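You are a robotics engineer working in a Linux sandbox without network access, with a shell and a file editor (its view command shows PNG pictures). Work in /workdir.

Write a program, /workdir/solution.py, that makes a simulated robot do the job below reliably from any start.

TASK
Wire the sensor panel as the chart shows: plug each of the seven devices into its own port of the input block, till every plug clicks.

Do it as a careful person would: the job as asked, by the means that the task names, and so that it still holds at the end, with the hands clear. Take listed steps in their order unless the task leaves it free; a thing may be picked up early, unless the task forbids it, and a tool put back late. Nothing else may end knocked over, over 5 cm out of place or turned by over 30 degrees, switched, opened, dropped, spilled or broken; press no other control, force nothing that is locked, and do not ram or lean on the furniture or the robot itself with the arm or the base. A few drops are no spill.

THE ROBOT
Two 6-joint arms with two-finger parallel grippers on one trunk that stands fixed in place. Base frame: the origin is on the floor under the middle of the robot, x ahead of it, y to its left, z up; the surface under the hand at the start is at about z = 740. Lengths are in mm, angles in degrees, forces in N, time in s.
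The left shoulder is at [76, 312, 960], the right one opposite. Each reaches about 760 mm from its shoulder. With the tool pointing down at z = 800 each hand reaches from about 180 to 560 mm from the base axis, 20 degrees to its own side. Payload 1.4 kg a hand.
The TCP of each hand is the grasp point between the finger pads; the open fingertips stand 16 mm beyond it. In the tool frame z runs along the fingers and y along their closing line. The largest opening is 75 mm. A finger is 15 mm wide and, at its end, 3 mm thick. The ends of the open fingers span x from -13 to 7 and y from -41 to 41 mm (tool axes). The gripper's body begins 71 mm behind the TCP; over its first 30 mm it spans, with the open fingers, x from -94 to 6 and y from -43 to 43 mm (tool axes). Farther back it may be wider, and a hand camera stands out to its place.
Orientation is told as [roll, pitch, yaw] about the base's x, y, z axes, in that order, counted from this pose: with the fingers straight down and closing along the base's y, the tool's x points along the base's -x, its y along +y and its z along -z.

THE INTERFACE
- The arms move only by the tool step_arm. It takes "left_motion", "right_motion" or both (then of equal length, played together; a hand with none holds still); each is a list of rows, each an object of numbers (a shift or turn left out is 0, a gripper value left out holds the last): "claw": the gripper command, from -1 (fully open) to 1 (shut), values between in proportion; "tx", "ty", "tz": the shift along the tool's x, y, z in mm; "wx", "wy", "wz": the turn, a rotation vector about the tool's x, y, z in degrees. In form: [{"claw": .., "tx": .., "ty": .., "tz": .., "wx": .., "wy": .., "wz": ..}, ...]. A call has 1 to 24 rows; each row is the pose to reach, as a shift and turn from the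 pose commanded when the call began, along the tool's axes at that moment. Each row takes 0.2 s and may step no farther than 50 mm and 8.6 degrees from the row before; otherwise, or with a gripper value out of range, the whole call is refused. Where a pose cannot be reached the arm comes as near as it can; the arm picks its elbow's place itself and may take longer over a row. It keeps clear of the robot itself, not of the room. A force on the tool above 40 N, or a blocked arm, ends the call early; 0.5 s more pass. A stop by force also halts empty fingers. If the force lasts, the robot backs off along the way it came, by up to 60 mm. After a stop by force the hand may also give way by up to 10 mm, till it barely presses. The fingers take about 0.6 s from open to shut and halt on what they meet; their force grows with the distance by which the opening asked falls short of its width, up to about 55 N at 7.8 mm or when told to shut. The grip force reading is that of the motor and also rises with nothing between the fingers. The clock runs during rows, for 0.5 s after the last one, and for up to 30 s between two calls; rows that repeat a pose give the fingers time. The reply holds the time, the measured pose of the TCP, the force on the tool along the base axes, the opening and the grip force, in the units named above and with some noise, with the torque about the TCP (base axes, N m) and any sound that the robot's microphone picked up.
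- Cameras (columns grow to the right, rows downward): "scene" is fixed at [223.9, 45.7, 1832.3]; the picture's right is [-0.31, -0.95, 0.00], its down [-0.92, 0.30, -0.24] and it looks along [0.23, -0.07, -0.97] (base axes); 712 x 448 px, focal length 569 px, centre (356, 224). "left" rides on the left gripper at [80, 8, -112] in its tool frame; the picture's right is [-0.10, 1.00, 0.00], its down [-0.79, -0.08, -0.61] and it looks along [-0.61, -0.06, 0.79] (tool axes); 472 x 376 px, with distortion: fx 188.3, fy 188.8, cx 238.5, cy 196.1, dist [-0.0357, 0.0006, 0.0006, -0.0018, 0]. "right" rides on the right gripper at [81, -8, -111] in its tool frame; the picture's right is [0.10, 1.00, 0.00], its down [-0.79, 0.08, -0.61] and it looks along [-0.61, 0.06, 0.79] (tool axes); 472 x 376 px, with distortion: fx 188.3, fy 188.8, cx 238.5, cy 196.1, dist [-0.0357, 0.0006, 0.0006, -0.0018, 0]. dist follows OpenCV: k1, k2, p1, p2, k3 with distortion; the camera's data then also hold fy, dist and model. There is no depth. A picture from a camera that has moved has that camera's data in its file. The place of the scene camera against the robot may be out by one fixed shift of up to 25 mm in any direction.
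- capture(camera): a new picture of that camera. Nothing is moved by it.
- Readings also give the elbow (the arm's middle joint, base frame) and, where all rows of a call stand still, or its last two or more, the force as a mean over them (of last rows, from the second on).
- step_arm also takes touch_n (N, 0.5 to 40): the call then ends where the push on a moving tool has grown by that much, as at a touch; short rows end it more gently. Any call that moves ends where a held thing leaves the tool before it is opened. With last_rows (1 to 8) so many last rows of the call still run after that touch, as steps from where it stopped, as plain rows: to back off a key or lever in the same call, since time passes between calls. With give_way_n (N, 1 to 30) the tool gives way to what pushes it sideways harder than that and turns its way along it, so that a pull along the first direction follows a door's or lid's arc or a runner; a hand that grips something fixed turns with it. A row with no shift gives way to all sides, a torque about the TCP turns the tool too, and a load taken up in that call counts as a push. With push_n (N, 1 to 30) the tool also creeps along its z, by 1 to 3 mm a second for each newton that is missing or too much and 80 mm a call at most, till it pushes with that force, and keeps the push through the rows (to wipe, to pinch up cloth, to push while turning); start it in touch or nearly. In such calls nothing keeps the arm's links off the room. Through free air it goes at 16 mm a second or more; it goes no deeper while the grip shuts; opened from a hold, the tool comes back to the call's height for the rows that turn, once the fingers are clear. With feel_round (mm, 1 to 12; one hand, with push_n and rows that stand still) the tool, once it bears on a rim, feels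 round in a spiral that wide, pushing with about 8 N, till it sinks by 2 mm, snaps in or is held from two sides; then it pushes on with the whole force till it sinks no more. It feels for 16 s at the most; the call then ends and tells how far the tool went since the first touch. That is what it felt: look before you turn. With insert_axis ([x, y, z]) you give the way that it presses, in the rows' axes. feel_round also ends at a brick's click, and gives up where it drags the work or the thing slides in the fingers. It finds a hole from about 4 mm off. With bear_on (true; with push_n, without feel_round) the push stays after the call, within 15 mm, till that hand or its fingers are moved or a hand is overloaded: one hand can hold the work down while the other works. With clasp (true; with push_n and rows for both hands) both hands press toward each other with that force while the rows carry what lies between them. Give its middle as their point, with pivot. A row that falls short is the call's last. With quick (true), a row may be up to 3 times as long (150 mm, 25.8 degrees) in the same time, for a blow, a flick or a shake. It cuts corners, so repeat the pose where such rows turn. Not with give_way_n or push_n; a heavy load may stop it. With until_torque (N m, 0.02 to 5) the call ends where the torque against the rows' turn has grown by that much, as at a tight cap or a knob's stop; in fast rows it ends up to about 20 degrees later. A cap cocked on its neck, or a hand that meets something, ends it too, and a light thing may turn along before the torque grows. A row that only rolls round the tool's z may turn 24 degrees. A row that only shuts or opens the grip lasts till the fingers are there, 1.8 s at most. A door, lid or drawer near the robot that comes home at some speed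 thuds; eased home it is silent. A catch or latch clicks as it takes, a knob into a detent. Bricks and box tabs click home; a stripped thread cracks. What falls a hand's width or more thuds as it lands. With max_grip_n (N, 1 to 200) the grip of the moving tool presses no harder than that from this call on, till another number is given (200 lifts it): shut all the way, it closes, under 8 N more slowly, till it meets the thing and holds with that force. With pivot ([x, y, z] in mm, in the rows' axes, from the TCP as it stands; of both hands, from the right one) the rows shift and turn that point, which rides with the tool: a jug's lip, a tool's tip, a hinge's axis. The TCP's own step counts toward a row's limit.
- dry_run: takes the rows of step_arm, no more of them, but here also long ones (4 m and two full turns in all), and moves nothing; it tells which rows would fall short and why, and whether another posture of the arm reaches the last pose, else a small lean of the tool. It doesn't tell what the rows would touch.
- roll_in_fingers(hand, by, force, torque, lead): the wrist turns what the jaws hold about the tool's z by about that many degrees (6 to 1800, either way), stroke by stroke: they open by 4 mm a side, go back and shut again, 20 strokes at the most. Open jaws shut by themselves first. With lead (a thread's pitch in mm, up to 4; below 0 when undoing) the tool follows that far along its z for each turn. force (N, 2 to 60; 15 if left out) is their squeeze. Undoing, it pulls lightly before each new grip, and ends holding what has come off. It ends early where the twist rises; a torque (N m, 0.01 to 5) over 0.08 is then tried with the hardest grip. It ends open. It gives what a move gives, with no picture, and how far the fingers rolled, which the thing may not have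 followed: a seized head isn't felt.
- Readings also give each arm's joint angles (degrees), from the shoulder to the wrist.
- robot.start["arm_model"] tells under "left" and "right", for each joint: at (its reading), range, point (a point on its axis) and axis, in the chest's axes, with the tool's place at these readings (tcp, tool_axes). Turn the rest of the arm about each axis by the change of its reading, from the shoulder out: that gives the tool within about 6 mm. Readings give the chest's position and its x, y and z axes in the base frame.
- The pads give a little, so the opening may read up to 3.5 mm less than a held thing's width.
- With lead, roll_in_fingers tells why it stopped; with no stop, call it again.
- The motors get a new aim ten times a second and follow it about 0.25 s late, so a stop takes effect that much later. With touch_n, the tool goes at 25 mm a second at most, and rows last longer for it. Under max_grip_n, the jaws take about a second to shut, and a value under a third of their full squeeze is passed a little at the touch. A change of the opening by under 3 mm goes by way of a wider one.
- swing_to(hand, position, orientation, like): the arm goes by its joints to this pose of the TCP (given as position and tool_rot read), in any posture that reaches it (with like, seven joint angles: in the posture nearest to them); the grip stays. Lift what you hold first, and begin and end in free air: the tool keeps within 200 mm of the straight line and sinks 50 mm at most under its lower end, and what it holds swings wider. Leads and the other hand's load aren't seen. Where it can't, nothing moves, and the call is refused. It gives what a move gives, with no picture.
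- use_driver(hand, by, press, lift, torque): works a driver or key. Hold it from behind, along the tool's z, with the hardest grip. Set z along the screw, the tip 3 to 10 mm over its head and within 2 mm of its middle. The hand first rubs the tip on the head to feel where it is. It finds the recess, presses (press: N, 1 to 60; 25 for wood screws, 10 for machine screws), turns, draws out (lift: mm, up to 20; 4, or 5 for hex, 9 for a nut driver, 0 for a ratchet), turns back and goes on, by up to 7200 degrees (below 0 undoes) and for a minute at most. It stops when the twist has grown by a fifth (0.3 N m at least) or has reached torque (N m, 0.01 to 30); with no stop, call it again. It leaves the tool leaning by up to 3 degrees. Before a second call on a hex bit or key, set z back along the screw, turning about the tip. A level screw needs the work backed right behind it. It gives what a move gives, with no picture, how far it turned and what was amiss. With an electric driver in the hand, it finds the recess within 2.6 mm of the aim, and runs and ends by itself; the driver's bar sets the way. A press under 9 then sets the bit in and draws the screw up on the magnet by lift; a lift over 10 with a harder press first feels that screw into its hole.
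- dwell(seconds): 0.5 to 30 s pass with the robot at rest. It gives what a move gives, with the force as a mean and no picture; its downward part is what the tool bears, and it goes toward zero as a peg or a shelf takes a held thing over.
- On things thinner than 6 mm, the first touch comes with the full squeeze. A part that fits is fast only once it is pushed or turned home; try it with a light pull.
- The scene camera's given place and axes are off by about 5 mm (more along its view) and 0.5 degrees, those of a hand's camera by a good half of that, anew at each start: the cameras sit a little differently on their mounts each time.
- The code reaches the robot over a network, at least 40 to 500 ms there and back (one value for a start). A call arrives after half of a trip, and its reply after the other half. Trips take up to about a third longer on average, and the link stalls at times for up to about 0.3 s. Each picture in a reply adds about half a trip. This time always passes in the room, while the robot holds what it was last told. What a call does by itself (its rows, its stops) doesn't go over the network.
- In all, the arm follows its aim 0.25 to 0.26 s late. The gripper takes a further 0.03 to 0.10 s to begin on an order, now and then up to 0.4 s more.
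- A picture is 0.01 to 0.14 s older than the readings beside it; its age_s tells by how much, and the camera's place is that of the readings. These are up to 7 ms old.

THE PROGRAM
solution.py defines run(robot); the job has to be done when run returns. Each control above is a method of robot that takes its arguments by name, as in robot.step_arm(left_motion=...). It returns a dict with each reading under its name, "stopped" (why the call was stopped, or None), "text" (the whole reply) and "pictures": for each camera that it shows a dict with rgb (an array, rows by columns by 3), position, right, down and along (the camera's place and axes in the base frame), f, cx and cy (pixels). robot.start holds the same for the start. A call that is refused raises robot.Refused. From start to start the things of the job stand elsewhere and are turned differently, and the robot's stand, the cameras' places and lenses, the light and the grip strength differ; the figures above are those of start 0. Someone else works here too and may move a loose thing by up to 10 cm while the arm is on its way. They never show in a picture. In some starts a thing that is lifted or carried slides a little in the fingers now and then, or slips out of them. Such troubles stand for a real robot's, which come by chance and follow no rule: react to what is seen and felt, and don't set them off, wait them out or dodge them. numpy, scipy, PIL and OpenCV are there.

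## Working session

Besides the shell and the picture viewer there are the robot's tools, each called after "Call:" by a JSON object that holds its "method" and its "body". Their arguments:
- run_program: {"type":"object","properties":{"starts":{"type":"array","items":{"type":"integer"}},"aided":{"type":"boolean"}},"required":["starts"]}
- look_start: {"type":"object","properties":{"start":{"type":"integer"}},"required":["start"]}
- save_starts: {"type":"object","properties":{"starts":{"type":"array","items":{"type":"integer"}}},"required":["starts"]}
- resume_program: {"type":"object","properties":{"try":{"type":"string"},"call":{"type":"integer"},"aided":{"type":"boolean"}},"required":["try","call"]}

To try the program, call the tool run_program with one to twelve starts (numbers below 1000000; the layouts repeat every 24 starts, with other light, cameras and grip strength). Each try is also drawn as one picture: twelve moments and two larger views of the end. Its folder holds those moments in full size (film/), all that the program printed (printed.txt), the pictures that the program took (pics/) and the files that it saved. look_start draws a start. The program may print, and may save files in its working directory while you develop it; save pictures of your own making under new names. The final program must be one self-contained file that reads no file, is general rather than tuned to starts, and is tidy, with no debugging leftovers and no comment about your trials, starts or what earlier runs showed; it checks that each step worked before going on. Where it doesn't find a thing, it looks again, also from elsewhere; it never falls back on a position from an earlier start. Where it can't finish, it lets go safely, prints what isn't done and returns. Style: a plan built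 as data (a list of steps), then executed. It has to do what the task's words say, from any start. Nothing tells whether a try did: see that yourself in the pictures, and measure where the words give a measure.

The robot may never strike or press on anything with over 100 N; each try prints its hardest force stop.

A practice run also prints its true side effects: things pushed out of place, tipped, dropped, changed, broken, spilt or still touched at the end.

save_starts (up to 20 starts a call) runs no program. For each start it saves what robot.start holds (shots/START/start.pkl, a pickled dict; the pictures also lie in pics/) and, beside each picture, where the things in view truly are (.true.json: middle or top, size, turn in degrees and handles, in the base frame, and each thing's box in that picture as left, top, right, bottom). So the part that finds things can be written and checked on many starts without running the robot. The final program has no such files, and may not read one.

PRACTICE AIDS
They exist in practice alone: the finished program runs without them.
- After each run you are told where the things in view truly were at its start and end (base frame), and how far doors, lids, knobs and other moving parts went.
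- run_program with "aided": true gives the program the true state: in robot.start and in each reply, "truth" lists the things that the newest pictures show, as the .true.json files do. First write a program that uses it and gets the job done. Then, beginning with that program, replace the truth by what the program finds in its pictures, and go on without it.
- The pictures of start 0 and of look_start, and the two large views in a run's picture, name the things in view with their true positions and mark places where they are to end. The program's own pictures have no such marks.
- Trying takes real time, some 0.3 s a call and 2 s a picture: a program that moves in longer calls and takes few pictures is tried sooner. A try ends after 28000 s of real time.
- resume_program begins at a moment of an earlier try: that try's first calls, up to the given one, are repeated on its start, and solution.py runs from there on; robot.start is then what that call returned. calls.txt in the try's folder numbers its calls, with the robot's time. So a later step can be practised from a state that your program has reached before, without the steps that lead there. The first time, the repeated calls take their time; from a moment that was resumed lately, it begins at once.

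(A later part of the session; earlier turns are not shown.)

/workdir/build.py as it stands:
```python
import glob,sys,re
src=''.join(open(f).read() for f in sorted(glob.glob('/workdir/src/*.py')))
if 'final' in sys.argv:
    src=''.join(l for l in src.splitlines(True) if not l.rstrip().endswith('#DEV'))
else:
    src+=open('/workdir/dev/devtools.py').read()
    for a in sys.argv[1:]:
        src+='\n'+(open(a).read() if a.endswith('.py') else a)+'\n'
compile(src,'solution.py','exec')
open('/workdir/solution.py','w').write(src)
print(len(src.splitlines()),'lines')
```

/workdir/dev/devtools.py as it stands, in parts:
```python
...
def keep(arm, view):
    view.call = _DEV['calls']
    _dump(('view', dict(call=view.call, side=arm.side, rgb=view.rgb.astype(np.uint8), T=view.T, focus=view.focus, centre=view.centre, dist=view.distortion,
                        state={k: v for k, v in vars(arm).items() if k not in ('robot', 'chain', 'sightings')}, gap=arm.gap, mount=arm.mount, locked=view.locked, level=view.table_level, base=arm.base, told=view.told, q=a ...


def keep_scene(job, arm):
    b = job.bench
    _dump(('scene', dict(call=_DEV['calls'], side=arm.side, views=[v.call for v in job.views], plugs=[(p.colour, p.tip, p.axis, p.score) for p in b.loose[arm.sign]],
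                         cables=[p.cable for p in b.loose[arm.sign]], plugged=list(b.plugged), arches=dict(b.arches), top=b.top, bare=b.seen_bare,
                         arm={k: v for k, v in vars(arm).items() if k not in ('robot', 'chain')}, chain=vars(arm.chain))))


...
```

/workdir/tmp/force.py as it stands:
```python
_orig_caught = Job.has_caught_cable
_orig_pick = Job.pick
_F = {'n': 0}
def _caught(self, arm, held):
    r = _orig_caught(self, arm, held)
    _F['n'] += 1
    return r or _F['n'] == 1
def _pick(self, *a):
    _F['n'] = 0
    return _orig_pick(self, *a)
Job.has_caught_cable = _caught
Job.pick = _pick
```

```bash
cd /workdir && cat src/e_plugs.py src/j_fitting.py
```

```text
# ---------------------------------------------------------------- plugs and cables

PLUG_LENGTH, BODY_FROM, BODY_TO, BODY_RADIUS, REST_HEIGHT = 54.0, 22.0, 40.0, 7.6, 8.0
CABLE_RADIUS, CABLE_LENGTH, CABLE_STEP = 2.3, 295.0, 7.0


def plug_radius(back):
    """Radius of a plug so far behind its tip: nose, nut, coloured body, taper, cable."""
    return np.interp(back, [0, 10.9, 11, BODY_FROM - 0.1, BODY_FROM, BODY_TO, PLUG_LENGTH],
                     [5, 5, 9, 9, BODY_RADIUS, BODY_RADIUS, CABLE_RADIUS + 0.5])


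def plug_probes():
    """Places on and beside a plug (back from the tip, sideways), and whether they should have its colour."""
    probes = []
    for back in np.arange(25, 53, 3.0):
        radius = plug_radius(back)
        probes += [(back, side * (radius - 1.5), 1) for side in (-1, 1)]
        probes += [(back, side * (radius + 1.5), -1) for side in (-1, 1)]
    for side in (-4.5, -1.5, 1.5, 4.5):
        probes += [(BODY_FROM + step, side, 1) for step in (1.5, 3.5)]
        probes += [(BODY_FROM - step, side, -1) for step in (1.5, 3.5)]
    probes += [(back, 0, 1) for back in (30, 38, 46, 55)]
    probes += [(back, side * 12, -1) for back in (28, 42) for side in (-1, 1)]
    return np.array(probes).T


PROBE_BACK, PROBE_SIDE, PROBE_SIGN = plug_probes()
PROBE_RISE = (np.sqrt(np.maximum(plug_radius(np.maximum(PROBE_BACK, BODY_FROM)) ** 2 - PROBE_SIDE ** 2, 0))
              * (PROBE_BACK < BODY_FROM + 4))


@dataclass(eq=False)
class Plug:
    colour: str
    tip: np.ndarray
    axis: np.ndarray        # the way the nose points
    score: float = 0.0
    cable: np.ndarray = None        # points along its cable

    def at(self, back):
        return self.tip - np.multiply.outer(back, self.axis)


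def tint(view, colour, widened=False):
    """Per pixel: 0.5 where it has this colour, -0.5 where it has not; and whether the pixel can tell."""
    if (colour, widened) not in view.tints:
        r, g, b = np.moveaxis(view.rgb, 2, 0)
        if colour == 'yellow':
            level = ramp(view.channel['yellow'], 0.05, 0.5)
        elif colour == 'green':
            level = ramp((g - np.maximum(r, 0.8 * b)) / (r + g + b + 40), 0.02, 0.18)
        else:
            bright = (view.rgb.max(2) + 1.5 * np.maximum(b - r, 0)) / view.table_level
            around = cv2.morphologyEx(cv2.blur(bright, (3, 3)), cv2.MORPH_CLOSE, np.ones((27, 27)))     # for shadows
            level = 1 - ramp(bright / np.clip(around, 0.55, 1.5), 0.33, 0.65)
        alike = [device_box(name) for name in DEVICES if colour in (DEVICES[name][2], 'black')]
        alike += [PANEL.boxes[1]] * (colour == 'black')
        on_alike = view.cover([grid(*zip(low, high + [0, 0, 4])) for low, high in alike], 2)
        known = ~view.blind & ~(on_alike & (level > 0.2))
        known[[0, -1]] = known[:, [0, -1]] = False
        level = cv2.dilate(level * known, np.ones((3, 3))) if widened else level
        view.tints[colour, widened] = np.dstack([(level - 0.5) * known, known]).astype(np.float32)
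    return view.tints[colour, widened]


def probe_plugs(view, colour, tips, axes):
    """How well each probe of each supposed plug agrees with the picture, and whether it is in sight."""
    toward = view.T[:3, 3] - (tips - 30 * axes)
    side = unit(np.cross(axes, toward))
    points = (tips[:, None] - PROBE_BACK[:, None] * axes[:, None] + PROBE_SIDE[:, None] * side[:, None]
              + PROBE_RISE[:, None] * np.cross(side, axes)[:, None])
    seen = sample(tint(view, colour), view.project(points))
    clear = ~PANEL.hides(view.T[:3, 3], tips - 30 * axes)[:, None]
    return 2 * seen[..., 0] * PROBE_SIGN * clear, seen[..., 1] * clear


def plug_evidence(views, colour, tips, axes):
    """Agreement (up to 1) of the probes on each plug and of those beside it; what few pictures show counts for less."""
    groups = np.stack([PROBE_SIGN > 0, PROBE_SIGN < 0], 1).astype(np.float32)
    agreement, count = 0.0, 0.3 * groups.sum(0)
    for view in views:
        agrees, known = probe_plugs(view, colour, tips, axes)
        agreement, count = agreement + agrees @ groups, count + known @ groups
    return agreement / count


def plug_score(views, plug):
    evidence = plug_evidence(views, plug.colour, plug.tip[None], plug.axis[None])
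    return float(min(evidence.mean(), evidence.min() + 0.25))


def climb(score, start, spread, rounds=9, count=160):
    """Cross-entropy search for the highest score near `start`."""
    random = np.random.default_rng(0)
    mean, covariance = np.array(start, float), np.diag(np.square(spread))
    for _ in range(rounds):
        trials = random.multivariate_normal(mean, covariance, count)
        best = trials[np.argsort(score(trials))[-count // 8:]]
        covariance = 0.25 * covariance + 0.75 * (best - mean).T @ (best - mean) / len(best)
        mean = best.mean(0)
    return mean


def fit_plug(views, plug, shift=3.0, turn=8.0):
    """The plug's pose refined against the pictures. It can't lie in the table, and mostly lies on it."""
    def unpack(trials):
        axes = heading(trials[:, 3], trials[:, 4])
        return trials[:, :3] + 30 * axes, axes

    def score(trials):
        tips, axes = unpack(trials)
        lowest = np.min([tips[:, 2] - back * axes[:, 2] - radius for back, radius in ((2, 4), (12, 8), (36, 7.6))], 0)
        off_table = np.minimum(np.abs(lowest), 4 - np.minimum(lowest, 0))
        return plug_evidence(views, plug.colour, tips, axes).mean(1) - 0.006 * off_table

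    start = [*plug.at(30), bearing_of(plug.axis), rise_of(plug.axis)]
    tips, axes = unpack(climb(score, start, [shift] * 3 + [turn] * 2)[None])
    fitted = Plug(plug.colour, tips[0], axes[0])
    fitted.score = plug_score(views, fitted)
    if abs(fitted.axis[2] - 0.07) < 0.1 and fitted.at(30)[2] < REST_HEIGHT + 2:
        fitted.axis = unit(fitted.axis * [1, 1, 0])
        fitted.tip = np.array([*fitted.tip[:2], REST_HEIGHT])
    return fitted


def slide_plug(view, plug, directions, spread, turn=0.0):
    """The plug shifted along these directions only, and turned about the vertical, to where one picture shows it."""
    spread = np.r_[spread, max(turn, 1e-3)]

    def unpack(trials):
        axes = heading(bearing_of(plug.axis) + trials[:, -1], rise_of(plug.axis))
        return plug.at(30) + trials[:, :-1] @ directions + 30 * axes, axes

    def score(trials):
        return plug_evidence([view], plug.colour, *unpack(trials)).mean(1) - ((trials / spread) ** 2).sum(1) / 150

    best = climb(score, np.zeros(len(spread)), spread, rounds=6, count=120)[None]
    tips, axes = unpack(best)
    return Plug(plug.colour, tips[0], axes[0], score(best)[0])


def is_credible(views, plug):
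    """A loose plug is seen from two places, rests on something and has a cable. Cables aloft may look like one."""
    spine = plug.at(np.arange(2, PLUG_LENGTH, 5))
    room = np.minimum(PANEL.distance(spine), spine[:, 2]) - plug_radius(np.arange(2, PLUG_LENGTH, 5))
    aloft = PANEL.distance(plug.at(30)[None])[0] < 12 or plug.at(30)[2] > 22
    return (plug.score > (0.48 if aloft else 0.3) and -4 < room.min() < 14
            and sum(plug_score([view], plug) > 0.25 for view in views) >= 2
            and cable_evidence(views, plug.colour, plug.at(np.array([56.0, 60, 64]))).mean() > 0.1)


def presence(views, plug):
    """Above 1 if the plug's colour shows where it should. Dark plugs show poorly, and yellow leads may hide them."""
    def share(colour):
        probes = np.sum([probe_plugs(view, colour, plug.tip[None], plug.axis[None]) for view in views], 0)
        agrees, known = probes[:, 0] @ (PROBE_SIGN > 0)
        return (agrees + known + 1) / (2 * known + 1)
    return share(plug.colour) / (0.44 if plug.colour == 'yellow' else 0.15 * (1.01 - share('yellow')))


def find_plugs(views, colour, area, seated):
    """The plugs of one colour over these points (x, y) of the table, other than the seated ones."""
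    seeds = np.vstack([np.c_[area, np.full(len(area), z)] for z in np.arange(REST_HEIGHT, 50, 5.5)])
    cross = np.array([[0, 0, 0], [4.5, 0, 0], [-4.5, 0, 0], [0, 4.5, 0], [0, -4.5, 0]])
    for offsets, needed in ((cross[:1], 0.1), (cross, 0.15)):
        seen = sum(sample(tint(view, colour), view.project(seeds[:, None] + offsets)).mean(1) for view in views)
        level = seen[:, 0] / (seen[:, 1] + 0.5)
        seeds, level = seeds[level > needed], level[level > needed]
    seeds = seeds[np.argsort(-level)]
    seeds = seeds[PANEL.distance(seeds) > 5]
    axes = heading(*grid(np.arange(0, 360, 15), [0, -22]).T)
    guesses = []
    while len(seeds) and len(guesses) < 150:
        scores = plug_evidence(views, colour, seeds[0] + 32 * axes, axes).mean(1)
        guesses.append(Plug(colour, seeds[0] + 32 * axes[scores.argmax()], axes[scores.argmax()], scores.max()))
        seeds = seeds[np.linalg.norm(seeds - seeds[0], axis=1) > 6]
    plugs = []

    def is_new(plug):
        return all(np.linalg.norm(other.at(np.arange(20, 54, 4)) - plug.at(32), axis=1).min() > least
                   for others, least in ((plugs, 11), (seated, 15)) for other in others)

    for guess in sorted(guesses, key=lambda plug: -plug.score)[:40]:
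        if guess.score > 0.2 and is_new(guess):
            plug = fit_plug(views, guess)
            if is_new(plug) and is_credible(views, plug):
                plugs.append(plug)
    return plugs


def cable_evidence(views, colour, points):
    """Above zero where the pictures agree that a cable of this colour may be."""
    total, count = 0.0, 0.0
    for view in views:
        level, known = sample(tint(view, colour, widened=True), view.project(points)).T
        known = known * ~PANEL.hides(view.T[:3, 3], points)
        total, count = total + known * np.clip(4 * level + 0.6, -1.4, 1.0), count + known
    return total / np.maximum(count, 3)


def trace_cable(views, plug, others):
    """Follows a plug's cable through the pictures. Gives (evidence, path) for each of the other plugs it may end at."""
    step, width = CABLE_STEP, 120
    bends = np.vstack([[0, 0], 0.2 * heading(np.arange(0, 360, 60))[:, :2],
                       0.45 * heading(np.arange(0, 360, 30))[:, :2]])
    paths = plug.at(PLUG_LENGTH) + grid(*[[-1.5, 0, 1.5]] * 3)[:, None]
    ways, scores = np.tile(-plug.axis, (len(paths), 1)), np.zeros(len(paths))
    endings = {}
    for count in range(1, int((CABLE_LENGTH + 30) / step)):
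        across = unit(np.cross(ways, [0.01, 0.02, 1]))
        turned = ways[:, None] + bends[:, :1] * across[:, None] + bends[:, 1:] * np.cross(ways, across)[:, None]
        turned = unit(turned).reshape(-1, 3)
        parent = np.repeat(np.arange(len(ways)), len(bends))
        points = paths[parent, -1] + step * turned
        points[:, 2] = np.maximum(points[:, 2], CABLE_RADIUS)
        turned = unit(points - paths[parent, -1])
        bending = ((turned - ways[parent]) ** 2).sum(1)
        total = scores[parent] + cable_evidence(views, plug.colour, points) - 2.5 * bending
        order = np.argsort(-total)
        cells = np.round(points[order] / 3.5) @ [1e6, 1e3, 1]
        keep = order[np.sort(np.unique(cells, return_index=True)[1])[:width]]
        paths, ways, scores = np.concatenate([paths[parent[keep]], points[keep, None]], 1), turned[keep], total[keep]
        if count * step > CABLE_LENGTH - 35:
            for number, other in enumerate(others):
                arrived = (np.linalg.norm(paths[:, -1] - other.at(PLUG_LENGTH), axis=1) < 7) & (ways @ other.axis > 0.6)
                if other is not plug and arrived.any() and scores[arrived][0] / count > endings.get(number, (-9,))[0]:
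                    endings[number] = (scores[arrived][0] / count, paths[arrived][0])
    return endings, (scores[0] / count, paths[0])


# ---------------------------------------------------------------- getting a plug into a socket

class Fitting:
    """A held plug at a socket. Places are told from the socket's mouth: ahead, sideways, up."""

    def __init__(self, arm, bench, held, yaw, socket):
        self.arm, self.bench, self.held, self.yaw, self.mouth = arm, bench, held, yaw, SOCKETS[socket]

    def look(self):
        self.arm.look(self.bench.plugged)

    def tip(self):
        return rot(UP, -self.yaw) @ (placed(self.arm.tool(), self.held.tip) - self.mouth)

    def tool_for(self, tip, give=0.0, lean=None):
        held = self.held if lean is None else swivelled(self.held, lean)
        return upright(held, self.yaw, self.mouth + rot(UP, self.yaw) @ tip, give)

    def press_along(self, goal, speed, rub=0.0):
        self.arm.line(goal, speed=speed, free=False, pressing=(self.held.tip, rub * heading(self.yaw) - TOUCH * UP))
        self.look()

    def wiggle(self, goal, circling, force):
        """Presses down, and round in a circle, with these forces."""
        sides = [circling * min(step / 3, 1) * heading(self.yaw + 30 * step) for step in range(1, 16)]
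        sides += [np.zeros(3)] * 2
        return self.arm.send([self.arm.leaning(goal, self.held.tip, side - force * UP) for side in sides])

    def find_mouth(self, give):
        """The camera tells poorly how far ahead the plug is, so its nose slides from the near rim till it drops in."""
        arm, drift = self.arm, -2 * math.sin(math.radians(self.yaw))        # a sweep across the arm strays sideways
        for behind, aside, farthest in ((7, 0, 5), (5, 0, 8), (8, 1.2, 8), (4, -1.2, 8)):
            above = self.tool_for([-behind, aside, 6], give)
            arm.line(above, speed=0.3)
            self.look()
            arm.settle(above, self.held.tip, [2.5, 1.0, 2.5], 2)
            note('before', 'yaw', self.yaw, 'give', give, 'tip', self.tip()) #DEV
            truth('before', arm, self.held) #DEV
            if np.linalg.norm(self.tip() - [-behind, aside, 6]) > 10:       # something holds the hand back
                break
            arm.line(shifted(above, -8 * UP), speed=0.08, free=False)
            _, sideways, rim = self.tip()
            self.press_along(self.tool_for([6, aside - drift - 0.7 * (sideways - aside), rim - 0.7], give), 0.015, RUB)
            ahead, sideways, height = self.tip()
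            note('lowered tip', self.tip(), 'rim', rim.round(1)) #DEV
            truth('lowered', arm, self.held) #DEV
            sunk = min(rim - 2.3, -1.5)
            dropped = -8 < ahead < 5.2 and abs(sideways) < 4 and -10.5 < height < sunk
            if dropped and (ahead > -2 or self.is_caught(give)):
                return True
            wedged = -4 < ahead < farthest and abs(sideways) < 2.5 and sunk - 1 < height < min(rim - 0.7, 1.2)
            if wedged and self.unwedge(sunk):
                return True
            drift = float(np.clip(drift + 0.8 * (sideways - aside), -5, 5))
            self.withdraw()
        return False

    def unwedge(self, sunk):
        """A nose that sticks in the mouth tells how the plug leans. Rights the plug, and tells whether it sinks."""
        supposed, self.held = self.held, swivelled(self.held, self.told_lean())
        goal = self.tool_for([0, 0, self.tip()[2] - 1], least_give(self.bench, self.held, self.yaw, self.mouth)[0])
        self.arm.line(goal, speed=0.1, free=False, pressing=(self.held.tip, -TOUCH * UP))
        self.wiggle(goal, 1.5, 2 * TOUCH)
        self.look()
        note('stirred', self.tip(), round(lean_of(supposed)), round(lean_of(self.held))) #DEV
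        ahead, sideways, height = self.tip()
        if math.hypot(ahead, sideways) < 4 and height < sunk:
            return True
        self.held = supposed
        return False

    def is_caught(self, give):
        """A nose that has dropped beside the socket, not into it, can be drawn back freely."""
        before = self.tip()
        self.press_along(self.tool_for(before - [7, 0, 0.7], give), 0.04, -0.7 * RUB)
        note('back test', before, self.tip()) #DEV
        back, _, down = before - self.tip()
        if back > 7.5 or down > 3.5:
            return False
        self.press_along(self.tool_for(before - [0, 0, 0.7], give), 0.1)
        return True

    def told_lean(self):
        """How the plug must lean in the fingers for its nose to be in the middle of the socket."""
        T, back = self.arm.tool(), back_of(self.held)
        run = (self.mouth - placed(T, self.held.at(back)))[:2]
        x, _, z = [*run, -math.sqrt(max(back ** 2 - run @ run, 1))] @ T[:3, :3]
        return math.degrees(math.atan2(x, z))

    def is_borne(self):
        """Whether the plug is still between the pads, and its nose no deeper than the socket."""
        return self.arm.gap > 10 and self.tip()[2] > -14

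    def stand_up(self, lean):
        """Raises the wrist while the socket holds the nose, so that the plug turns to this lean in a light grip.

        Tells whether the socket still bears the plug.
        """
        if not self.arm.aim_is_sure:
            self.arm.confirm_aim()
        self.arm.grip(0, max_grip_n=LIGHT_GRIP)
        behind, depth = 4.5, self.tip()[2] - 1
        for _ in range(3):
            self.press_along(self.tool_for([-behind, 0, depth], lean=lean), 0.15)
            self.held = swivelled(self.held, self.told_lean())
            note('stood up, lean', round(lean_of(self.held)), 'tip', self.tip(), 'gap', self.arm.gap) #DEV
            truth('stood', self.arm, self.held) #DEV
            if lean_of(self.held) < lean + 4 or not self.is_borne():
                break
            behind += 0.6 * (lean_of(self.held) - lean)
        self.arm.grip(0, max_grip_n=200)
        return self.is_borne()

    def push(self, force, gives):
        """Pushes and wiggles with the hand rocked to each of these angles. Tells whether the plug has clicked."""
        arm = self.arm
        for give, wiggling in list(itertools.product(gives, (False, True)))[:-1]:
            if LATCHING in arm.heard or arm.gap <= 10 or self.tip()[2] < -25:
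                break
            goal = self.tool_for([0, 0, self.tip()[2] - 3], give)
            if wiggling:
                reply = self.wiggle(goal, WIGGLE, PUSH)
            else:
                reply = arm.ease_to(arm.leaning(goal, self.held.tip, -force * UP), 8)
            note('pressed', give, wiggling, 'F', _DEV['last'][arm.side + '_ft_force'], 'tip', self.tip(), LATCHING in arm.heard) #DEV
            truth('pressed', arm, self.held, True) #DEV
            if reply['cut']:
                break
        arm.relax()
        return LATCHING in arm.heard

    def push_home(self):
        """A plug only latches upright, and how it leans in the fingers is known to a few degrees at best."""
        surprise = self.told_lean() - lean_of(self.held)
        self.held = swivelled(self.held, lean_of(self.held) + surprise - np.clip(surprise, -7, 1))
        note('lean', round(lean_of(self.held)), 'surprise', round(surprise)) #DEV
        if lean_of(self.held) > PUSH_LEAN + 6 and not self.stand_up(PUSH_LEAN - 2):
            return False
        if self.push(PUSH, [1, 6]):
            return True
        return self.is_borne() and self.stand_up(PUSH_LEAN - 9) and self.push(HARD_PUSH, [3, 9, 15, -3])

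    def withdraw(self):
        """Draws the plug clear of the socket, pulling harder while it sticks. Tells whether it came out."""
        arm, heard = self.arm, set(self.arm.heard)
        for pull in (3, 10, 16, 22, 28):
            higher = self.tip() - np.clip(self.tip(), [-3, -3, -6], [3, 3, -6])
            arm.ease_to(arm.leaning(self.tool_for(higher, 3), self.held.tip, pull * UP), 5)
            note('pulled', pull, self.tip()) #DEV
            if self.tip()[2] > 2:
                break
        clear = self.tip()[2] > 2
        if clear:
            arm.line(self.tool_for([0, 0, ABOVE_SOCKET]), speed=0.3, free=False)
        else:
            arm.relax()
        arm.heard = heard
        return clear
```

Call:
{"method": "run_program", "body": {"starts": [86,84,88,91]}}

```text
start 86: the program crashed; ended at 10 s after 7 calls; force stops 0; side effects: none; picture: runs/039_start86/film.png
truly, at the start (base frame, mm): green lead middle [611.0, 292.0, 743.0]; green plug middle [631.0, 198.0, 748.0], turned 1.0 degrees; green plug middle [589.0, 199.0, 748.0], turned 1.0 degrees; yellow lead middle [488.0, 345.0, 743.0]; yellow plug middle [513.0, 251.0, 748.0], turned 4.0 degrees; yellow plug middle [471.0, 250.0, 748.0], turned 4.0 degrees; yellow lead middle [361.0, 233.0, 743.0]; yellow plug middle [336.0, 146.0, 748.0], turned -15.0 degrees; yellow plug middle [296.0, 158.0, 748.0], turned -15.0 degrees; yellow lead middle [277.0, 337.0, 743.0]; yellow plug middle [331.0, 257.0, 748.0], turned 23.0 degrees; yellow plug middle [291.0, 242.0, 748.0], turned 23.0 degrees; black lead middle [682.0, -349.0, 743.0]; black plug middle [679.0, -253.0, 748.0], turned 16.0 degrees; black plug middle [638.0, -263.0, 748.0], turned 16.0 degrees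; yellow lead middle [491.0, -357.0, 743.0]
truly, at the end (base frame, mm): green lead middle [611.0, 292.0, 743.0]; green plug middle [631.0, 198.0, 748.0], turned 1.0 degrees; green plug middle [589.0, 199.0, 748.0], turned 1.0 degrees; yellow lead middle [488.0, 345.0, 743.0]; yellow plug middle [513.0, 251.0, 748.0], turned 4.0 degrees; yellow plug middle [471.0, 250.0, 748.0], turned 4.0 degrees; yellow lead middle [361.0, 233.0, 743.0]; yellow plug middle [336.0, 146.0, 748.0], turned -15.0 degrees; yellow plug middle [296.0, 158.0, 748.0], turned -15.0 degrees; yellow lead middle [277.0, 337.0, 743.0]; yellow plug middle [331.0, 257.0, 748.0], turned 23.0 degrees; yellow plug middle [291.0, 242.0, 748.0], turned 23.0 degrees; black lead middle [682.0, -349.0, 743.0]; black plug middle [679.0, -253.0, 748.0], turned 16.0 degrees; black plug middle [638.0, -263.0, 748.0], turned 16.0 degrees; yellow lead middle [491.0, -357.0, 743.0]
Traceback (most recent call last):
  File "solution.py", line 2137, in run
    _run(_Spy(robot))
    ~~~~^^^^^^^^^^^^^
  File "solution.py", line 2059, in run
    if not step(job, *arguments) and step is Job.find_panel:
           ~~~~^^^^^^^^^^^^^^^^^
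  File "solution.py", line 1672, in find_panel
    views.append(self.look(arm))
                 ~~~~~~~~~^^^^^
  File "solution.py", line 1629, in look
    return arm.look(self.bench.plugged)
           ~~~~~~~~^^^^^^^^^^^^^^^^^^^^
  File "solution.py", line 830, in look
    note(f'look {self.side} share {share:.2f} surprise', difference(expected, T) * [1, 1, 1, 57.3, 57.3, 57.3]); keep(self, view) #DEV
                                                                                                                 ~~~~^^^^^^^^^^^^
  File "solution.py", line 2090, in keep
    _dump(('view', dict(call=view.call, side=arm.side, rgb=view.rgb.astype(np.uint8), T=view.T, focus=view.focus, centre=view.centre, dist=view.distortion,
    ~~~~~^^^^^^^^^^^^^^^^^^^^^^^^^^^^^^^^^^^^^^^^^^^^^^^^^^^^^^^^^^^^^^^^^^^^^^^^^^^^^^^^^^^^^^^^^^^^^^^^^^^^^^^^^^^^^^^^^^^^^^^^^^^^^^^^^^^^^^^^^^^^^^^^^^
  File "solution.py", line 2085, in _dump
    _pickle.dump(item, f)
    ~~~~~~~~~~~~^^^^^^^^^
_pickle.PicklingError: Can't pickle <class '<run_path>.View'>: import of module '<run_path>' failed

start 84: the program crashed; ended at 10 s after 7 calls; force stops 0; side effects: none; picture: runs/039_start84/film.png
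truly, at the start (base frame, mm): green lead middle [583.0, 303.0, 743.0]; green plug middle [599.0, 208.0, 748.0], turned -1.0 degrees; green plug middle [557.0, 210.0, 748.0], turned -1.0 degrees; yellow lead middle [449.0, 359.0, 743.0]; yellow plug middle [515.0, 288.0, 748.0], turned 32.0 degrees; yellow plug middle [479.0, 267.0, 748.0], turned 32.0 degrees; yellow lead middle [366.0, 225.0, 752.0]; yellow plug middle [352.0, 129.0, 748.0], turned -19.0 degrees; yellow plug middle [317.0, 148.0, 748.0], turned -25.0 degrees; yellow lead middle [380.0, 317.0, 743.0]; yellow plug middle [394.0, 221.0, 748.0], turned -2.0 degrees; yellow plug middle [352.0, 224.0, 748.0], turned -2.0 degrees; black lead middle [666.0, -361.0, 743.0]; black plug middle [632.0, -271.0, 748.0], turned 36.0 degrees; black plug middle [597.0, -294.0, 748.0], turned 36.0 degrees; yellow lead middle [482.0, -359.0, 743.0]
truly, at the end (base frame, mm): green lead middle [583.0, 303.0, 743.0]; green plug middle [599.0, 208.0, 748.0], turned -1.0 degrees; green plug middle [557.0, 210.0, 748.0], turned -1.0 degrees; yellow lead middle [449.0, 359.0, 743.0]; yellow plug middle [515.0, 288.0, 748.0], turned 32.0 degrees; yellow plug middle [479.0, 267.0, 748.0], turned 32.0 degrees; yellow lead middle [366.0, 225.0, 752.0]; yellow plug middle [352.0, 129.0, 748.0], turned -19.0 degrees; yellow plug middle [317.0, 148.0, 748.0], turned -25.0 degrees; yellow lead middle [380.0, 317.0, 743.0]; yellow plug middle [394.0, 221.0, 748.0], turned -2.0 degrees; yellow plug middle [352.0, 224.0, 748.0], turned -2.0 degrees; black lead middle [666.0, -361.0, 743.0]; black plug middle [632.0, -271.0, 748.0], turned 36.0 degrees; black plug middle [597.0, -294.0, 748.0], turned 36.0 degrees; yellow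 lead middle [482.0, -359.0, 743.0]
Traceback (most recent call last):
  File "solution.py", line 2137, in run
    _run(_Spy(robot))
    ~~~~^^^^^^^^^^^^^
  File "solution.py", line 2059, in run
    if not step(job, *arguments) and step is Job.find_panel:
           ~~~~^^^^^^^^^^^^^^^^^
  File "solution.py", line 1672, in find_panel
    views.append(self.look(arm))
                 ~~~~~~~~~^^^^^
  File "solution.py", line 1629, in look
    return arm.look(self.bench.plugged)
           ~~~~~~~~^^^^^^^^^^^^^^^^^^^^
  File "solution.py", line 830, in look
    note(f'look {self.side} share {share:.2f} surprise', difference(expected, T) * [1, 1, 1, 57.3, 57.3, 57.3]); keep(self, view) #DEV
                                                                                                                 ~~~~^^^^^^^^^^^^
  File "solution.py", line 2090, in keep
    _dump(('view', dict(call=view.call, side=arm.side, rgb=view.rgb.astype(np.uint8), T=view.T, focus=view.focus, centre=view.centre, dist=view.distortion,
    ~~~~~^^^^^^^^^^^^^^^^^^^^^^^^^^^^^^^^^^^^^^^^^^^^^^^^^^^^^^^^^^^^^^^^^^^^^^^^^^^^^^^^^^^^^^^^^^^^^^^^^^^^^^^^^^^^^^^^^^^^^^^^^^^^^^^^^^^^^^^^^^^^^^^^^^
  File "solution.py", line 2085, in _dump
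    _pickle.dump(item, f)
    ~~~~~~~~~~~~^^^^^^^^^
_pickle.PicklingError: Can't pickle <class '<run_path>.View'>: import of module '<run_path>' failed

start 88: the program crashed; ended at 8 s after 7 calls; force stops 0; side effects: none; picture: runs/039_start88/film.png
truly, at the start (base frame, mm): green lead middle [617.0, 403.0, 743.0]; green plug middle [629.0, 307.0, 748.0], turned -3.0 degrees; green plug middle [587.0, 311.0, 748.0], turned -3.0 degrees; yellow lead middle [492.0, 379.0, 743.0]; yellow plug middle [524.0, 288.0, 748.0], turned 9.0 degrees; yellow plug middle [483.0, 283.0, 748.0], turned 9.0 degrees; yellow lead middle [397.0, 358.0, 743.0]; yellow plug middle [429.0, 267.0, 748.0], turned 9.0 degrees; yellow plug middle [388.0, 262.0, 748.0], turned 9.0 degrees; yellow lead middle [295.0, 350.0, 743.0]; yellow plug middle [327.0, 259.0, 748.0], turned 9.0 degrees; yellow plug middle [285.0, 254.0, 748.0], turned 9.0 degrees; black lead middle [582.0, -289.0, 743.0]; black plug middle [595.0, -193.0, 748.0], turned 7.0 degrees; black plug middle [553.0, -197.0, 748.0], turned 7.0 degrees; yellow lead middle [491.0, -307.0, 743.0]
truly, at the end (base frame, mm): green lead middle [617.0, 403.0, 743.0]; green plug middle [629.0, 307.0, 748.0], turned -3.0 degrees; green plug middle [587.0, 311.0, 748.0], turned -3.0 degrees; yellow lead middle [492.0, 379.0, 743.0]; yellow plug middle [524.0, 288.0, 748.0], turned 9.0 degrees; yellow plug middle [483.0, 283.0, 748.0], turned 9.0 degrees; yellow lead middle [397.0, 358.0, 743.0]; yellow plug middle [429.0, 267.0, 748.0], turned 9.0 degrees; yellow plug middle [388.0, 262.0, 748.0], turned 9.0 degrees; yellow lead middle [295.0, 350.0, 743.0]; yellow plug middle [327.0, 259.0, 748.0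], turned 9.0 degrees; yellow plug middle [285.0, 254.0, 748.0], turned 9.0 degrees; black lead middle [582.0, -289.0, 743.0]; black plug middle [595.0, -193.0, 748.0], turned 7.0 degrees; black plug middle [553.0, -197.0, 748.0], turned 7.0 degrees; yellow lead middle [491.0, -307.0, 743.0]
Traceback (most recent call last):
  File "solution.py", line 2137, in run
    _run(_Spy(robot))
    ~~~~^^^^^^^^^^^^^
  File "solution.py", line 2059, in run
    if not step(job, *arguments) and step is Job.find_panel:
           ~~~~^^^^^^^^^^^^^^^^^
  File "solution.py", line 1672, in find_panel
    views.append(self.look(arm))
                 ~~~~~~~~~^^^^^
  File "solution.py", line 1629, in look
    return arm.look(self.bench.plugged)
           ~~~~~~~~^^^^^^^^^^^^^^^^^^^^
  File "solution.py", line 830, in look
    note(f'look {self.side} share {share:.2f} surprise', difference(expected, T) * [1, 1, 1, 57.3, 57.3, 57.3]); keep(self, view) #DEV
                                                                                                                 ~~~~^^^^^^^^^^^^
  File "solution.py", line 2090, in keep
    _dump(('view', dict(call=view.call, side=arm.side, rgb=view.rgb.astype(np.uint8), T=view.T, focus=view.focus, centre=view.centre, dist=view.distortion,
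    ~~~~~^^^^^^^^^^^^^^^^^^^^^^^^^^^^^^^^^^^^^^^^^^^^^^^^^^^^^^^^^^^^^^^^^^^^^^^^^^^^^^^^^^^^^^^^^^^^^^^^^^^^^^^^^^^^^^^^^^^^^^^^^^^^^^^^^^^^^^^^^^^^^^^^^^
  File "solution.py", line 2085, in _dump
    _pickle.dump(item, f)
    ~~~~~~~~~~~~^^^^^^^^^
_pickle.PicklingError: Can't pickle <class '<run_path>.View'>: import of module '<run_path>' failed

start 91: the program crashed; ended at 9 s after 7 calls; force stops 0; side effects: none; picture: runs/039_start91/film.png
truly, at the start (base frame, mm): green lead middle [615.0, 360.0, 743.0]; green plug middle [642.0, 267.0, 748.0], turned 6.0 degrees; green plug middle [600.0, 265.0, 748.0], turned 6.0 degrees; yellow lead middle [510.0, 299.0, 743.0]; yellow plug middle [545.0, 209.0, 748.0], turned 11.0 degrees; yellow plug middle [504.0, 203.0, 748.0], turned 11.0 degrees; yellow lead middle [395.0, 293.0, 743.0]; yellow plug middle [440.0, 208.0, 748.0], turned 18.0 degrees; yellow plug middle [400.0, 196.0, 748.0], turned 18.0 degrees; yellow lead middle [340.0, 366.0, 743.0]; yellow plug middle [342.0, 269.0, 748.0], turned -9.0 degrees; yellow plug middle [301.0, 278.0, 748.0], turned -10.0 degrees; black lead middle [585.0, -343.0, 743.0]; black plug middle [600.0, -247.0, 748.0], turned 6.0 degrees; black plug middle [558.0, -250.0, 748.0], turned 6.0 degrees; yellow lead middle [496.0, -350.0, 743.0]
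truly, at the end (base frame, mm): green lead middle [615.0, 360.0, 743.0]; green plug middle [642.0, 267.0, 748.0], turned 6.0 degrees; green plug middle [600.0, 265.0, 748.0], turned 6.0 degrees; yellow lead middle [510.0, 299.0, 743.0]; yellow plug middle [545.0, 209.0, 748.0], turned 11.0 degrees; yellow plug middle [504.0, 203.0, 748.0], turned 11.0 degrees; yellow lead middle [395.0, 293.0, 743.0]; yellow plug middle [440.0, 208.0, 748.0], turned 18.0 degrees; yellow plug middle [400.0, 196.0, 748.0], turned 18.0 degrees; yellow lead middle [340.0, 366.0, 743.0]; yellow plug middle [342.0, 269.0, 748.0], turned -9.0 degrees; yellow plug middle [301.0, 278.0, 748.0], turned -10.0 degrees; black lead middle [585.0, -343.0, 743.0]; black plug middle [600.0, -247.0, 748.0], turned 6.0 degrees; black plug middle [558.0, -250.0, 748.0], turned 6.0 degrees; yellow lead middle [496.0, -350.0, 743.0]
Traceback (most recent call last):
  File "solution.py", line 2137, in run
    _run(_Spy(robot))
    ~~~~^^^^^^^^^^^^^
  File "solution.py", line 2059, in run
    if not step(job, *arguments) and step is Job.find_panel:
           ~~~~^^^^^^^^^^^^^^^^^
  File "solution.py", line 1672, in find_panel
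    views.append(self.look(arm))
                 ~~~~~~~~~^^^^^
  File "solution.py", line 1629, in look
    return arm.look(self.bench.plugged)
           ~~~~~~~~^^^^^^^^^^^^^^^^^^^^
  File "solution.py", line 830, in look
    note(f'look {self.side} share {share:.2f} surprise', difference(expected, T) * [1, 1, 1, 57.3, 57.3, 57.3]); keep(self, view) #DEV
                                                                                                                 ~~~~^^^^^^^^^^^^
  File "solution.py", line 2090, in keep
    _dump(('view', dict(call=view.call, side=arm.side, rgb=view.rgb.astype(np.uint8), T=view.T, focus=view.focus, centre=view.centre, dist=view.distortion,
    ~~~~~^^^^^^^^^^^^^^^^^^^^^^^^^^^^^^^^^^^^^^^^^^^^^^^^^^^^^^^^^^^^^^^^^^^^^^^^^^^^^^^^^^^^^^^^^^^^^^^^^^^^^^^^^^^^^^^^^^^^^^^^^^^^^^^^^^^^^^^^^^^^^^^^^^
  File "solution.py", line 2085, in _dump
    _pickle.dump(item, f)
    ~~~~~~~~~~~~^^^^^^^^^
_pickle.PicklingError: Can't pickle <class '<run_path>.View'>: import of module '<run_path>' failed
```

```bash
cd /workdir && sed -i "s/if k not in ('robot', 'chain', 'sightings')/if k not in ('robot', 'chain', 'sightings', 'view')/; s/if k not in ('robot', 'chain')}/if k not in ('robot', 'chain', 'view')}/" dev/devtools.py && grep -c "'view')" dev/devtools.py && python3 build.py "CALL_LIMIT=420" tmp/force.py
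```

```text
2
2228 lines
```

Call:
{"method": "run_program", "body": {"starts": [86,84,88,91]}}

```text
start 86: the program ran to its end; ended at 758 s after 421 calls; force stops 0; side effects: none; picture: runs/040_start86/film.png
truly, at the start (base frame, mm): green lead middle [611.0, 292.0, 743.0]; green plug middle [631.0, 198.0, 748.0], turned 1.0 degrees; green plug middle [589.0, 199.0, 748.0], turned 1.0 degrees; yellow lead middle [488.0, 345.0, 743.0]; yellow plug middle [513.0, 251.0, 748.0], turned 4.0 degrees; yellow plug middle [471.0, 250.0, 748.0], turned 4.0 degrees; yellow lead middle [361.0, 233.0, 743.0]; yellow plug middle [336.0, 146.0, 748.0], turned -15.0 degrees; yellow plug middle [296.0, 158.0, 748.0], turned -15.0 degrees; yellow lead middle [277.0, 337.0, 743.0]; yellow plug middle [331.0, 257.0, 748.0], turned 23.0 degrees; yellow plug middle [291.0, 242.0, 748.0], turned 23.0 degrees; black lead middle [682.0, -349.0, 743.0]; black plug middle [679.0, -253.0, 748.0], turned 16.0 degrees; black plug middle [638.0, -263.0, 748.0], turned 16.0 degrees; yellow lead middle [491.0, -357.0, 743.0]
truly, at the end (base frame, mm): green lead middle [546.0, 80.0, 811.0]; green plug middle [548.0, 6.0, 792.0], turned -9.0 degrees; green plug middle [547.0, 113.0, 792.0], turned -174.0 degrees; yellow lead middle [488.0, 345.0, 743.0]; yellow plug middle [513.0, 251.0, 748.0], turned 4.0 degrees; yellow plug middle [471.0, 250.0, 748.0], turned 4.0 degrees; yellow lead middle [495.0, 37.0, 810.0]; yellow plug middle [451.0, 113.0, 792.0], turned -171.0 degrees; yellow plug middle [500.0, 6.0, 792.0], turned 131.0 degrees; yellow lead middle [283.0, 314.0, 743.0]; yellow plug middle [362.0, 255.0, 748.0], turned 40.0 degrees;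 yellow plug middle [306.0, 215.0, 748.0], turned 28.0 degrees; black lead middle [546.0, -110.0, 813.0]; black plug middle [547.0, -36.0, 792.0], turned -127.0 degrees; black plug middle [546.0, -143.0, 792.0], turned 51.0 degrees; yellow lead middle [484.0, -321.0, 743.0]
SUPPLY to port 24 V: the grip is not fit for a socket.
SUPPLY to port 24 V: the plug is not in the fingers.
SUPPLY to port 24 V: the grip is not fit for a socket.
call limit

start 84: the program ran to its end; ended at 843 s after 421 calls; force stops 0; side effects: none; picture: runs/040_start84/film.png
truly, at the start (base frame, mm): green lead middle [583.0, 303.0, 743.0]; green plug middle [599.0, 208.0, 748.0], turned -1.0 degrees; green plug middle [557.0, 210.0, 748.0], turned -1.0 degrees; yellow lead middle [449.0, 359.0, 743.0]; yellow plug middle [515.0, 288.0, 748.0], turned 32.0 degrees; yellow plug middle [479.0, 267.0, 748.0], turned 32.0 degrees; yellow lead middle [366.0, 225.0, 752.0]; yellow plug middle [352.0, 129.0, 748.0], turned -19.0 degrees; yellow plug middle [317.0, 148.0, 748.0], turned -25.0 degrees; yellow lead middle [380.0, 317.0, 743.0]; yellow plug middle [394.0, 221.0, 748.0], turned -2.0 degrees; yellow plug middle [352.0, 224.0, 748.0], turned -2.0 degrees; black lead middle [666.0, -361.0, 743.0]; black plug middle [632.0, -271.0, 748.0], turned 36.0 degrees; black plug middle [597.0, -294.0, 748.0], turned 36.0 degrees; yellow lead middle [482.0, -359.0, 743.0]
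truly, at the end (base frame, mm): green lead middle [548.0, 79.0, 813.0]; green plug middle [548.0, 6.0, 792.0], turned -14.0 degrees; green plug middle [548.0, 112.0, 792.0], turned -177.0 degrees; yellow lead middle [449.0, 359.0, 743.0]; yellow plug middle [515.0, 288.0, 748.0], turned 32.0 degrees; yellow plug middle [479.0, 267.0, 748.0], turned 32.0 degrees; yellow lead middle [319.0, 95.0, 752.0]; yellow plug middle [274.0, 3.0, 748.0], turned -37.0 degrees; yellow plug middle [260.0, 35.0, 748.0], turned -30.0 degrees; yellow lead middle [337.0, 264.0, 743.0]; black lead middle [585.0, -82.0, 813.0]; black plug middle [547.0, -36.0, 792.0], turned -63.0 degrees; black plug middle [546.0, -143.0, 792.0], turned 108.0 degrees; yellow lead middle [456.0, -319.0, 743.0]; yellow plug middle [481.0, -227.0, 748.0], turned -1.0 degrees; yellow plug middle [456.0, -227.0, 748.0], turned -11.0 degrees
NETWORK to port NET: the plug is not where it was.
SUPPLY to port 24 V: the grip is not fit for a socket.
SUPPLY to port 24 V: the plug has moved in the fingers.
SUPPLY to port 24 V: the plug has moved in the fingers.
SUPPLY to port 24 V: the plug is not in the fingers.
call limit

start 88: the program ran to its end; ended at 672 s after 421 calls; force stops 0; side effects: none; picture: runs/040_start88/film.png
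truly, at the start (base frame, mm): green lead middle [617.0, 403.0, 743.0]; green plug middle [629.0, 307.0, 748.0], turned -3.0 degrees; green plug middle [587.0, 311.0, 748.0], turned -3.0 degrees; yellow lead middle [492.0, 379.0, 743.0]; yellow plug middle [524.0, 288.0, 748.0], turned 9.0 degrees; yellow plug middle [483.0, 283.0, 748.0], turned 9.0 degrees; yellow lead middle [397.0, 358.0, 743.0]; yellow plug middle [429.0, 267.0, 748.0], turned 9.0 degrees; yellow plug middle [388.0, 262.0, 748.0], turned 9.0 degrees; yellow lead middle [295.0, 350.0, 743.0]; yellow plug middle [327.0, 259.0, 748.0], turned 9.0 degrees; yellow plug middle [285.0, 254.0, 748.0], turned 9.0 degrees; black lead middle [582.0, -289.0, 743.0]; black plug middle [595.0, -193.0, 748.0], turned 7.0 degrees; black plug middle [553.0, -197.0, 748.0], turned 7.0 degrees; yellow lead middle [491.0, -307.0, 743.0]
truly, at the end (base frame, mm): green lead middle [537.0, 130.0, 817.0]; green plug middle [548.0, 57.0, 792.0], turned 7.0 degrees; green plug middle [548.0, 163.0, 792.0], turned 162.0 degrees; yellow lead middle [501.0, 341.0, 743.0]; yellow plug middle [526.0, 247.0, 748.0], turned 7.0 degrees; yellow plug middle [489.0, 247.0, 748.0], turned 8.0 degrees; yellow lead middle [386.0, 336.0, 743.0]; yellow plug middle [423.0, 247.0, 748.0], turned 12.0 degrees; yellow plug middle [399.0, 246.0, 748.0], turned 24.0 degrees; yellow lead middle [295.0, 350.0, 743.0]; yellow plug middle [327.0, 259.0, 748.0], turned 9.0 degrees; yellow plug middle [285.0, 254.0, 748.0], turned 9.0 degrees; black lead middle [544.0, -59.0, 810.0]; black plug middle [548.0, 14.0, 792.0], turned -117.0 degrees; black plug middle [547.0, -93.0, 792.0], turned 50.0 degrees; yellow lead middle [481.0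, -272.0, 743.0]
NETWORK to port NET: the plug is not in the fingers.
NETWORK to port NET: the grip is not fit for a socket.
NETWORK to port NET: a finger stands on something.
NETWORK to port NET: the plug is not where it was.
NETWORK to port NET: the plug is out of reach.
NETWORK to port NET: the grip is not fit for a socket.
call limit

start 91: the program ran to its end; ended at 703 s after 421 calls; force stops 0; side effects: sp plug vacuum a is still touched; picture: runs/040_start91/film.png
truly, at the start (base frame, mm): green lead middle [615.0, 360.0, 743.0]; green plug middle [642.0, 267.0, 748.0], turned 6.0 degrees; green plug middle [600.0, 265.0, 748.0], turned 6.0 degrees; yellow lead middle [510.0, 299.0, 743.0]; yellow plug middle [545.0, 209.0, 748.0], turned 11.0 degrees; yellow plug middle [504.0, 203.0, 748.0], turned 11.0 degrees; yellow lead middle [395.0, 293.0, 743.0]; yellow plug middle [440.0, 208.0, 748.0], turned 18.0 degrees; yellow plug middle [400.0, 196.0, 748.0], turned 18.0 degrees; yellow lead middle [340.0, 366.0, 743.0]; yellow plug middle [342.0, 269.0, 748.0], turned -9.0 degrees; yellow plug middle [301.0, 278.0, 748.0], turned -10.0 degrees; black lead middle [585.0, -343.0, 743.0]; black plug middle [600.0, -247.0, 748.0], turned 6.0 degrees; black plug middle [558.0, -250.0, 748.0], turned 6.0 degrees; yellow lead middle [496.0, -350.0, 743.0]
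truly, at the end (base frame, mm): green lead middle [595.0, 47.0, 844.0]; green plug middle [547.0, 6.0, 792.0], turned -136.0 degrees; green plug middle [548.0, 113.0, 792.0], turned 158.0 degrees; yellow lead middle [510.0, 61.0, 818.0]; yellow plug middle [451.0, 113.0, 792.0], turned -172.0 degrees; yellow plug middle [499.0, 6.0, 792.0], turned -167.0 degrees; yellow plug middle [451.0, 197.0, 748.0], turned 19.0 degrees; black lead middle [549.0, -111.0, 813.0]; black plug middle [548.0, -36.0, 792.0], turned -124.0 degrees; black plug middle [547.0, -143.0, 792.0], turned 42.0 degrees; yellow lead middle [482.0, -320.0, 743.0]; yellow plug middle [503.0, -227.0, 748.0], turned 0.0 degrees; yellow plug middle [474.0, -227.0, 748.0], turned -5.0 degrees; yellow lead middle [314.0, -366.0, 752.0]; yellow plug middle [335.0, -273.0, 777.0], turned 1.0 degrees; yellow plug middle [291.0, -273.0, 748.0], turned 2.0 degrees
SUPPLY to port 24 V: a finger stands on something.
SUPPLY to port 24 V: the grip is not fit for a socket.
call limit
```

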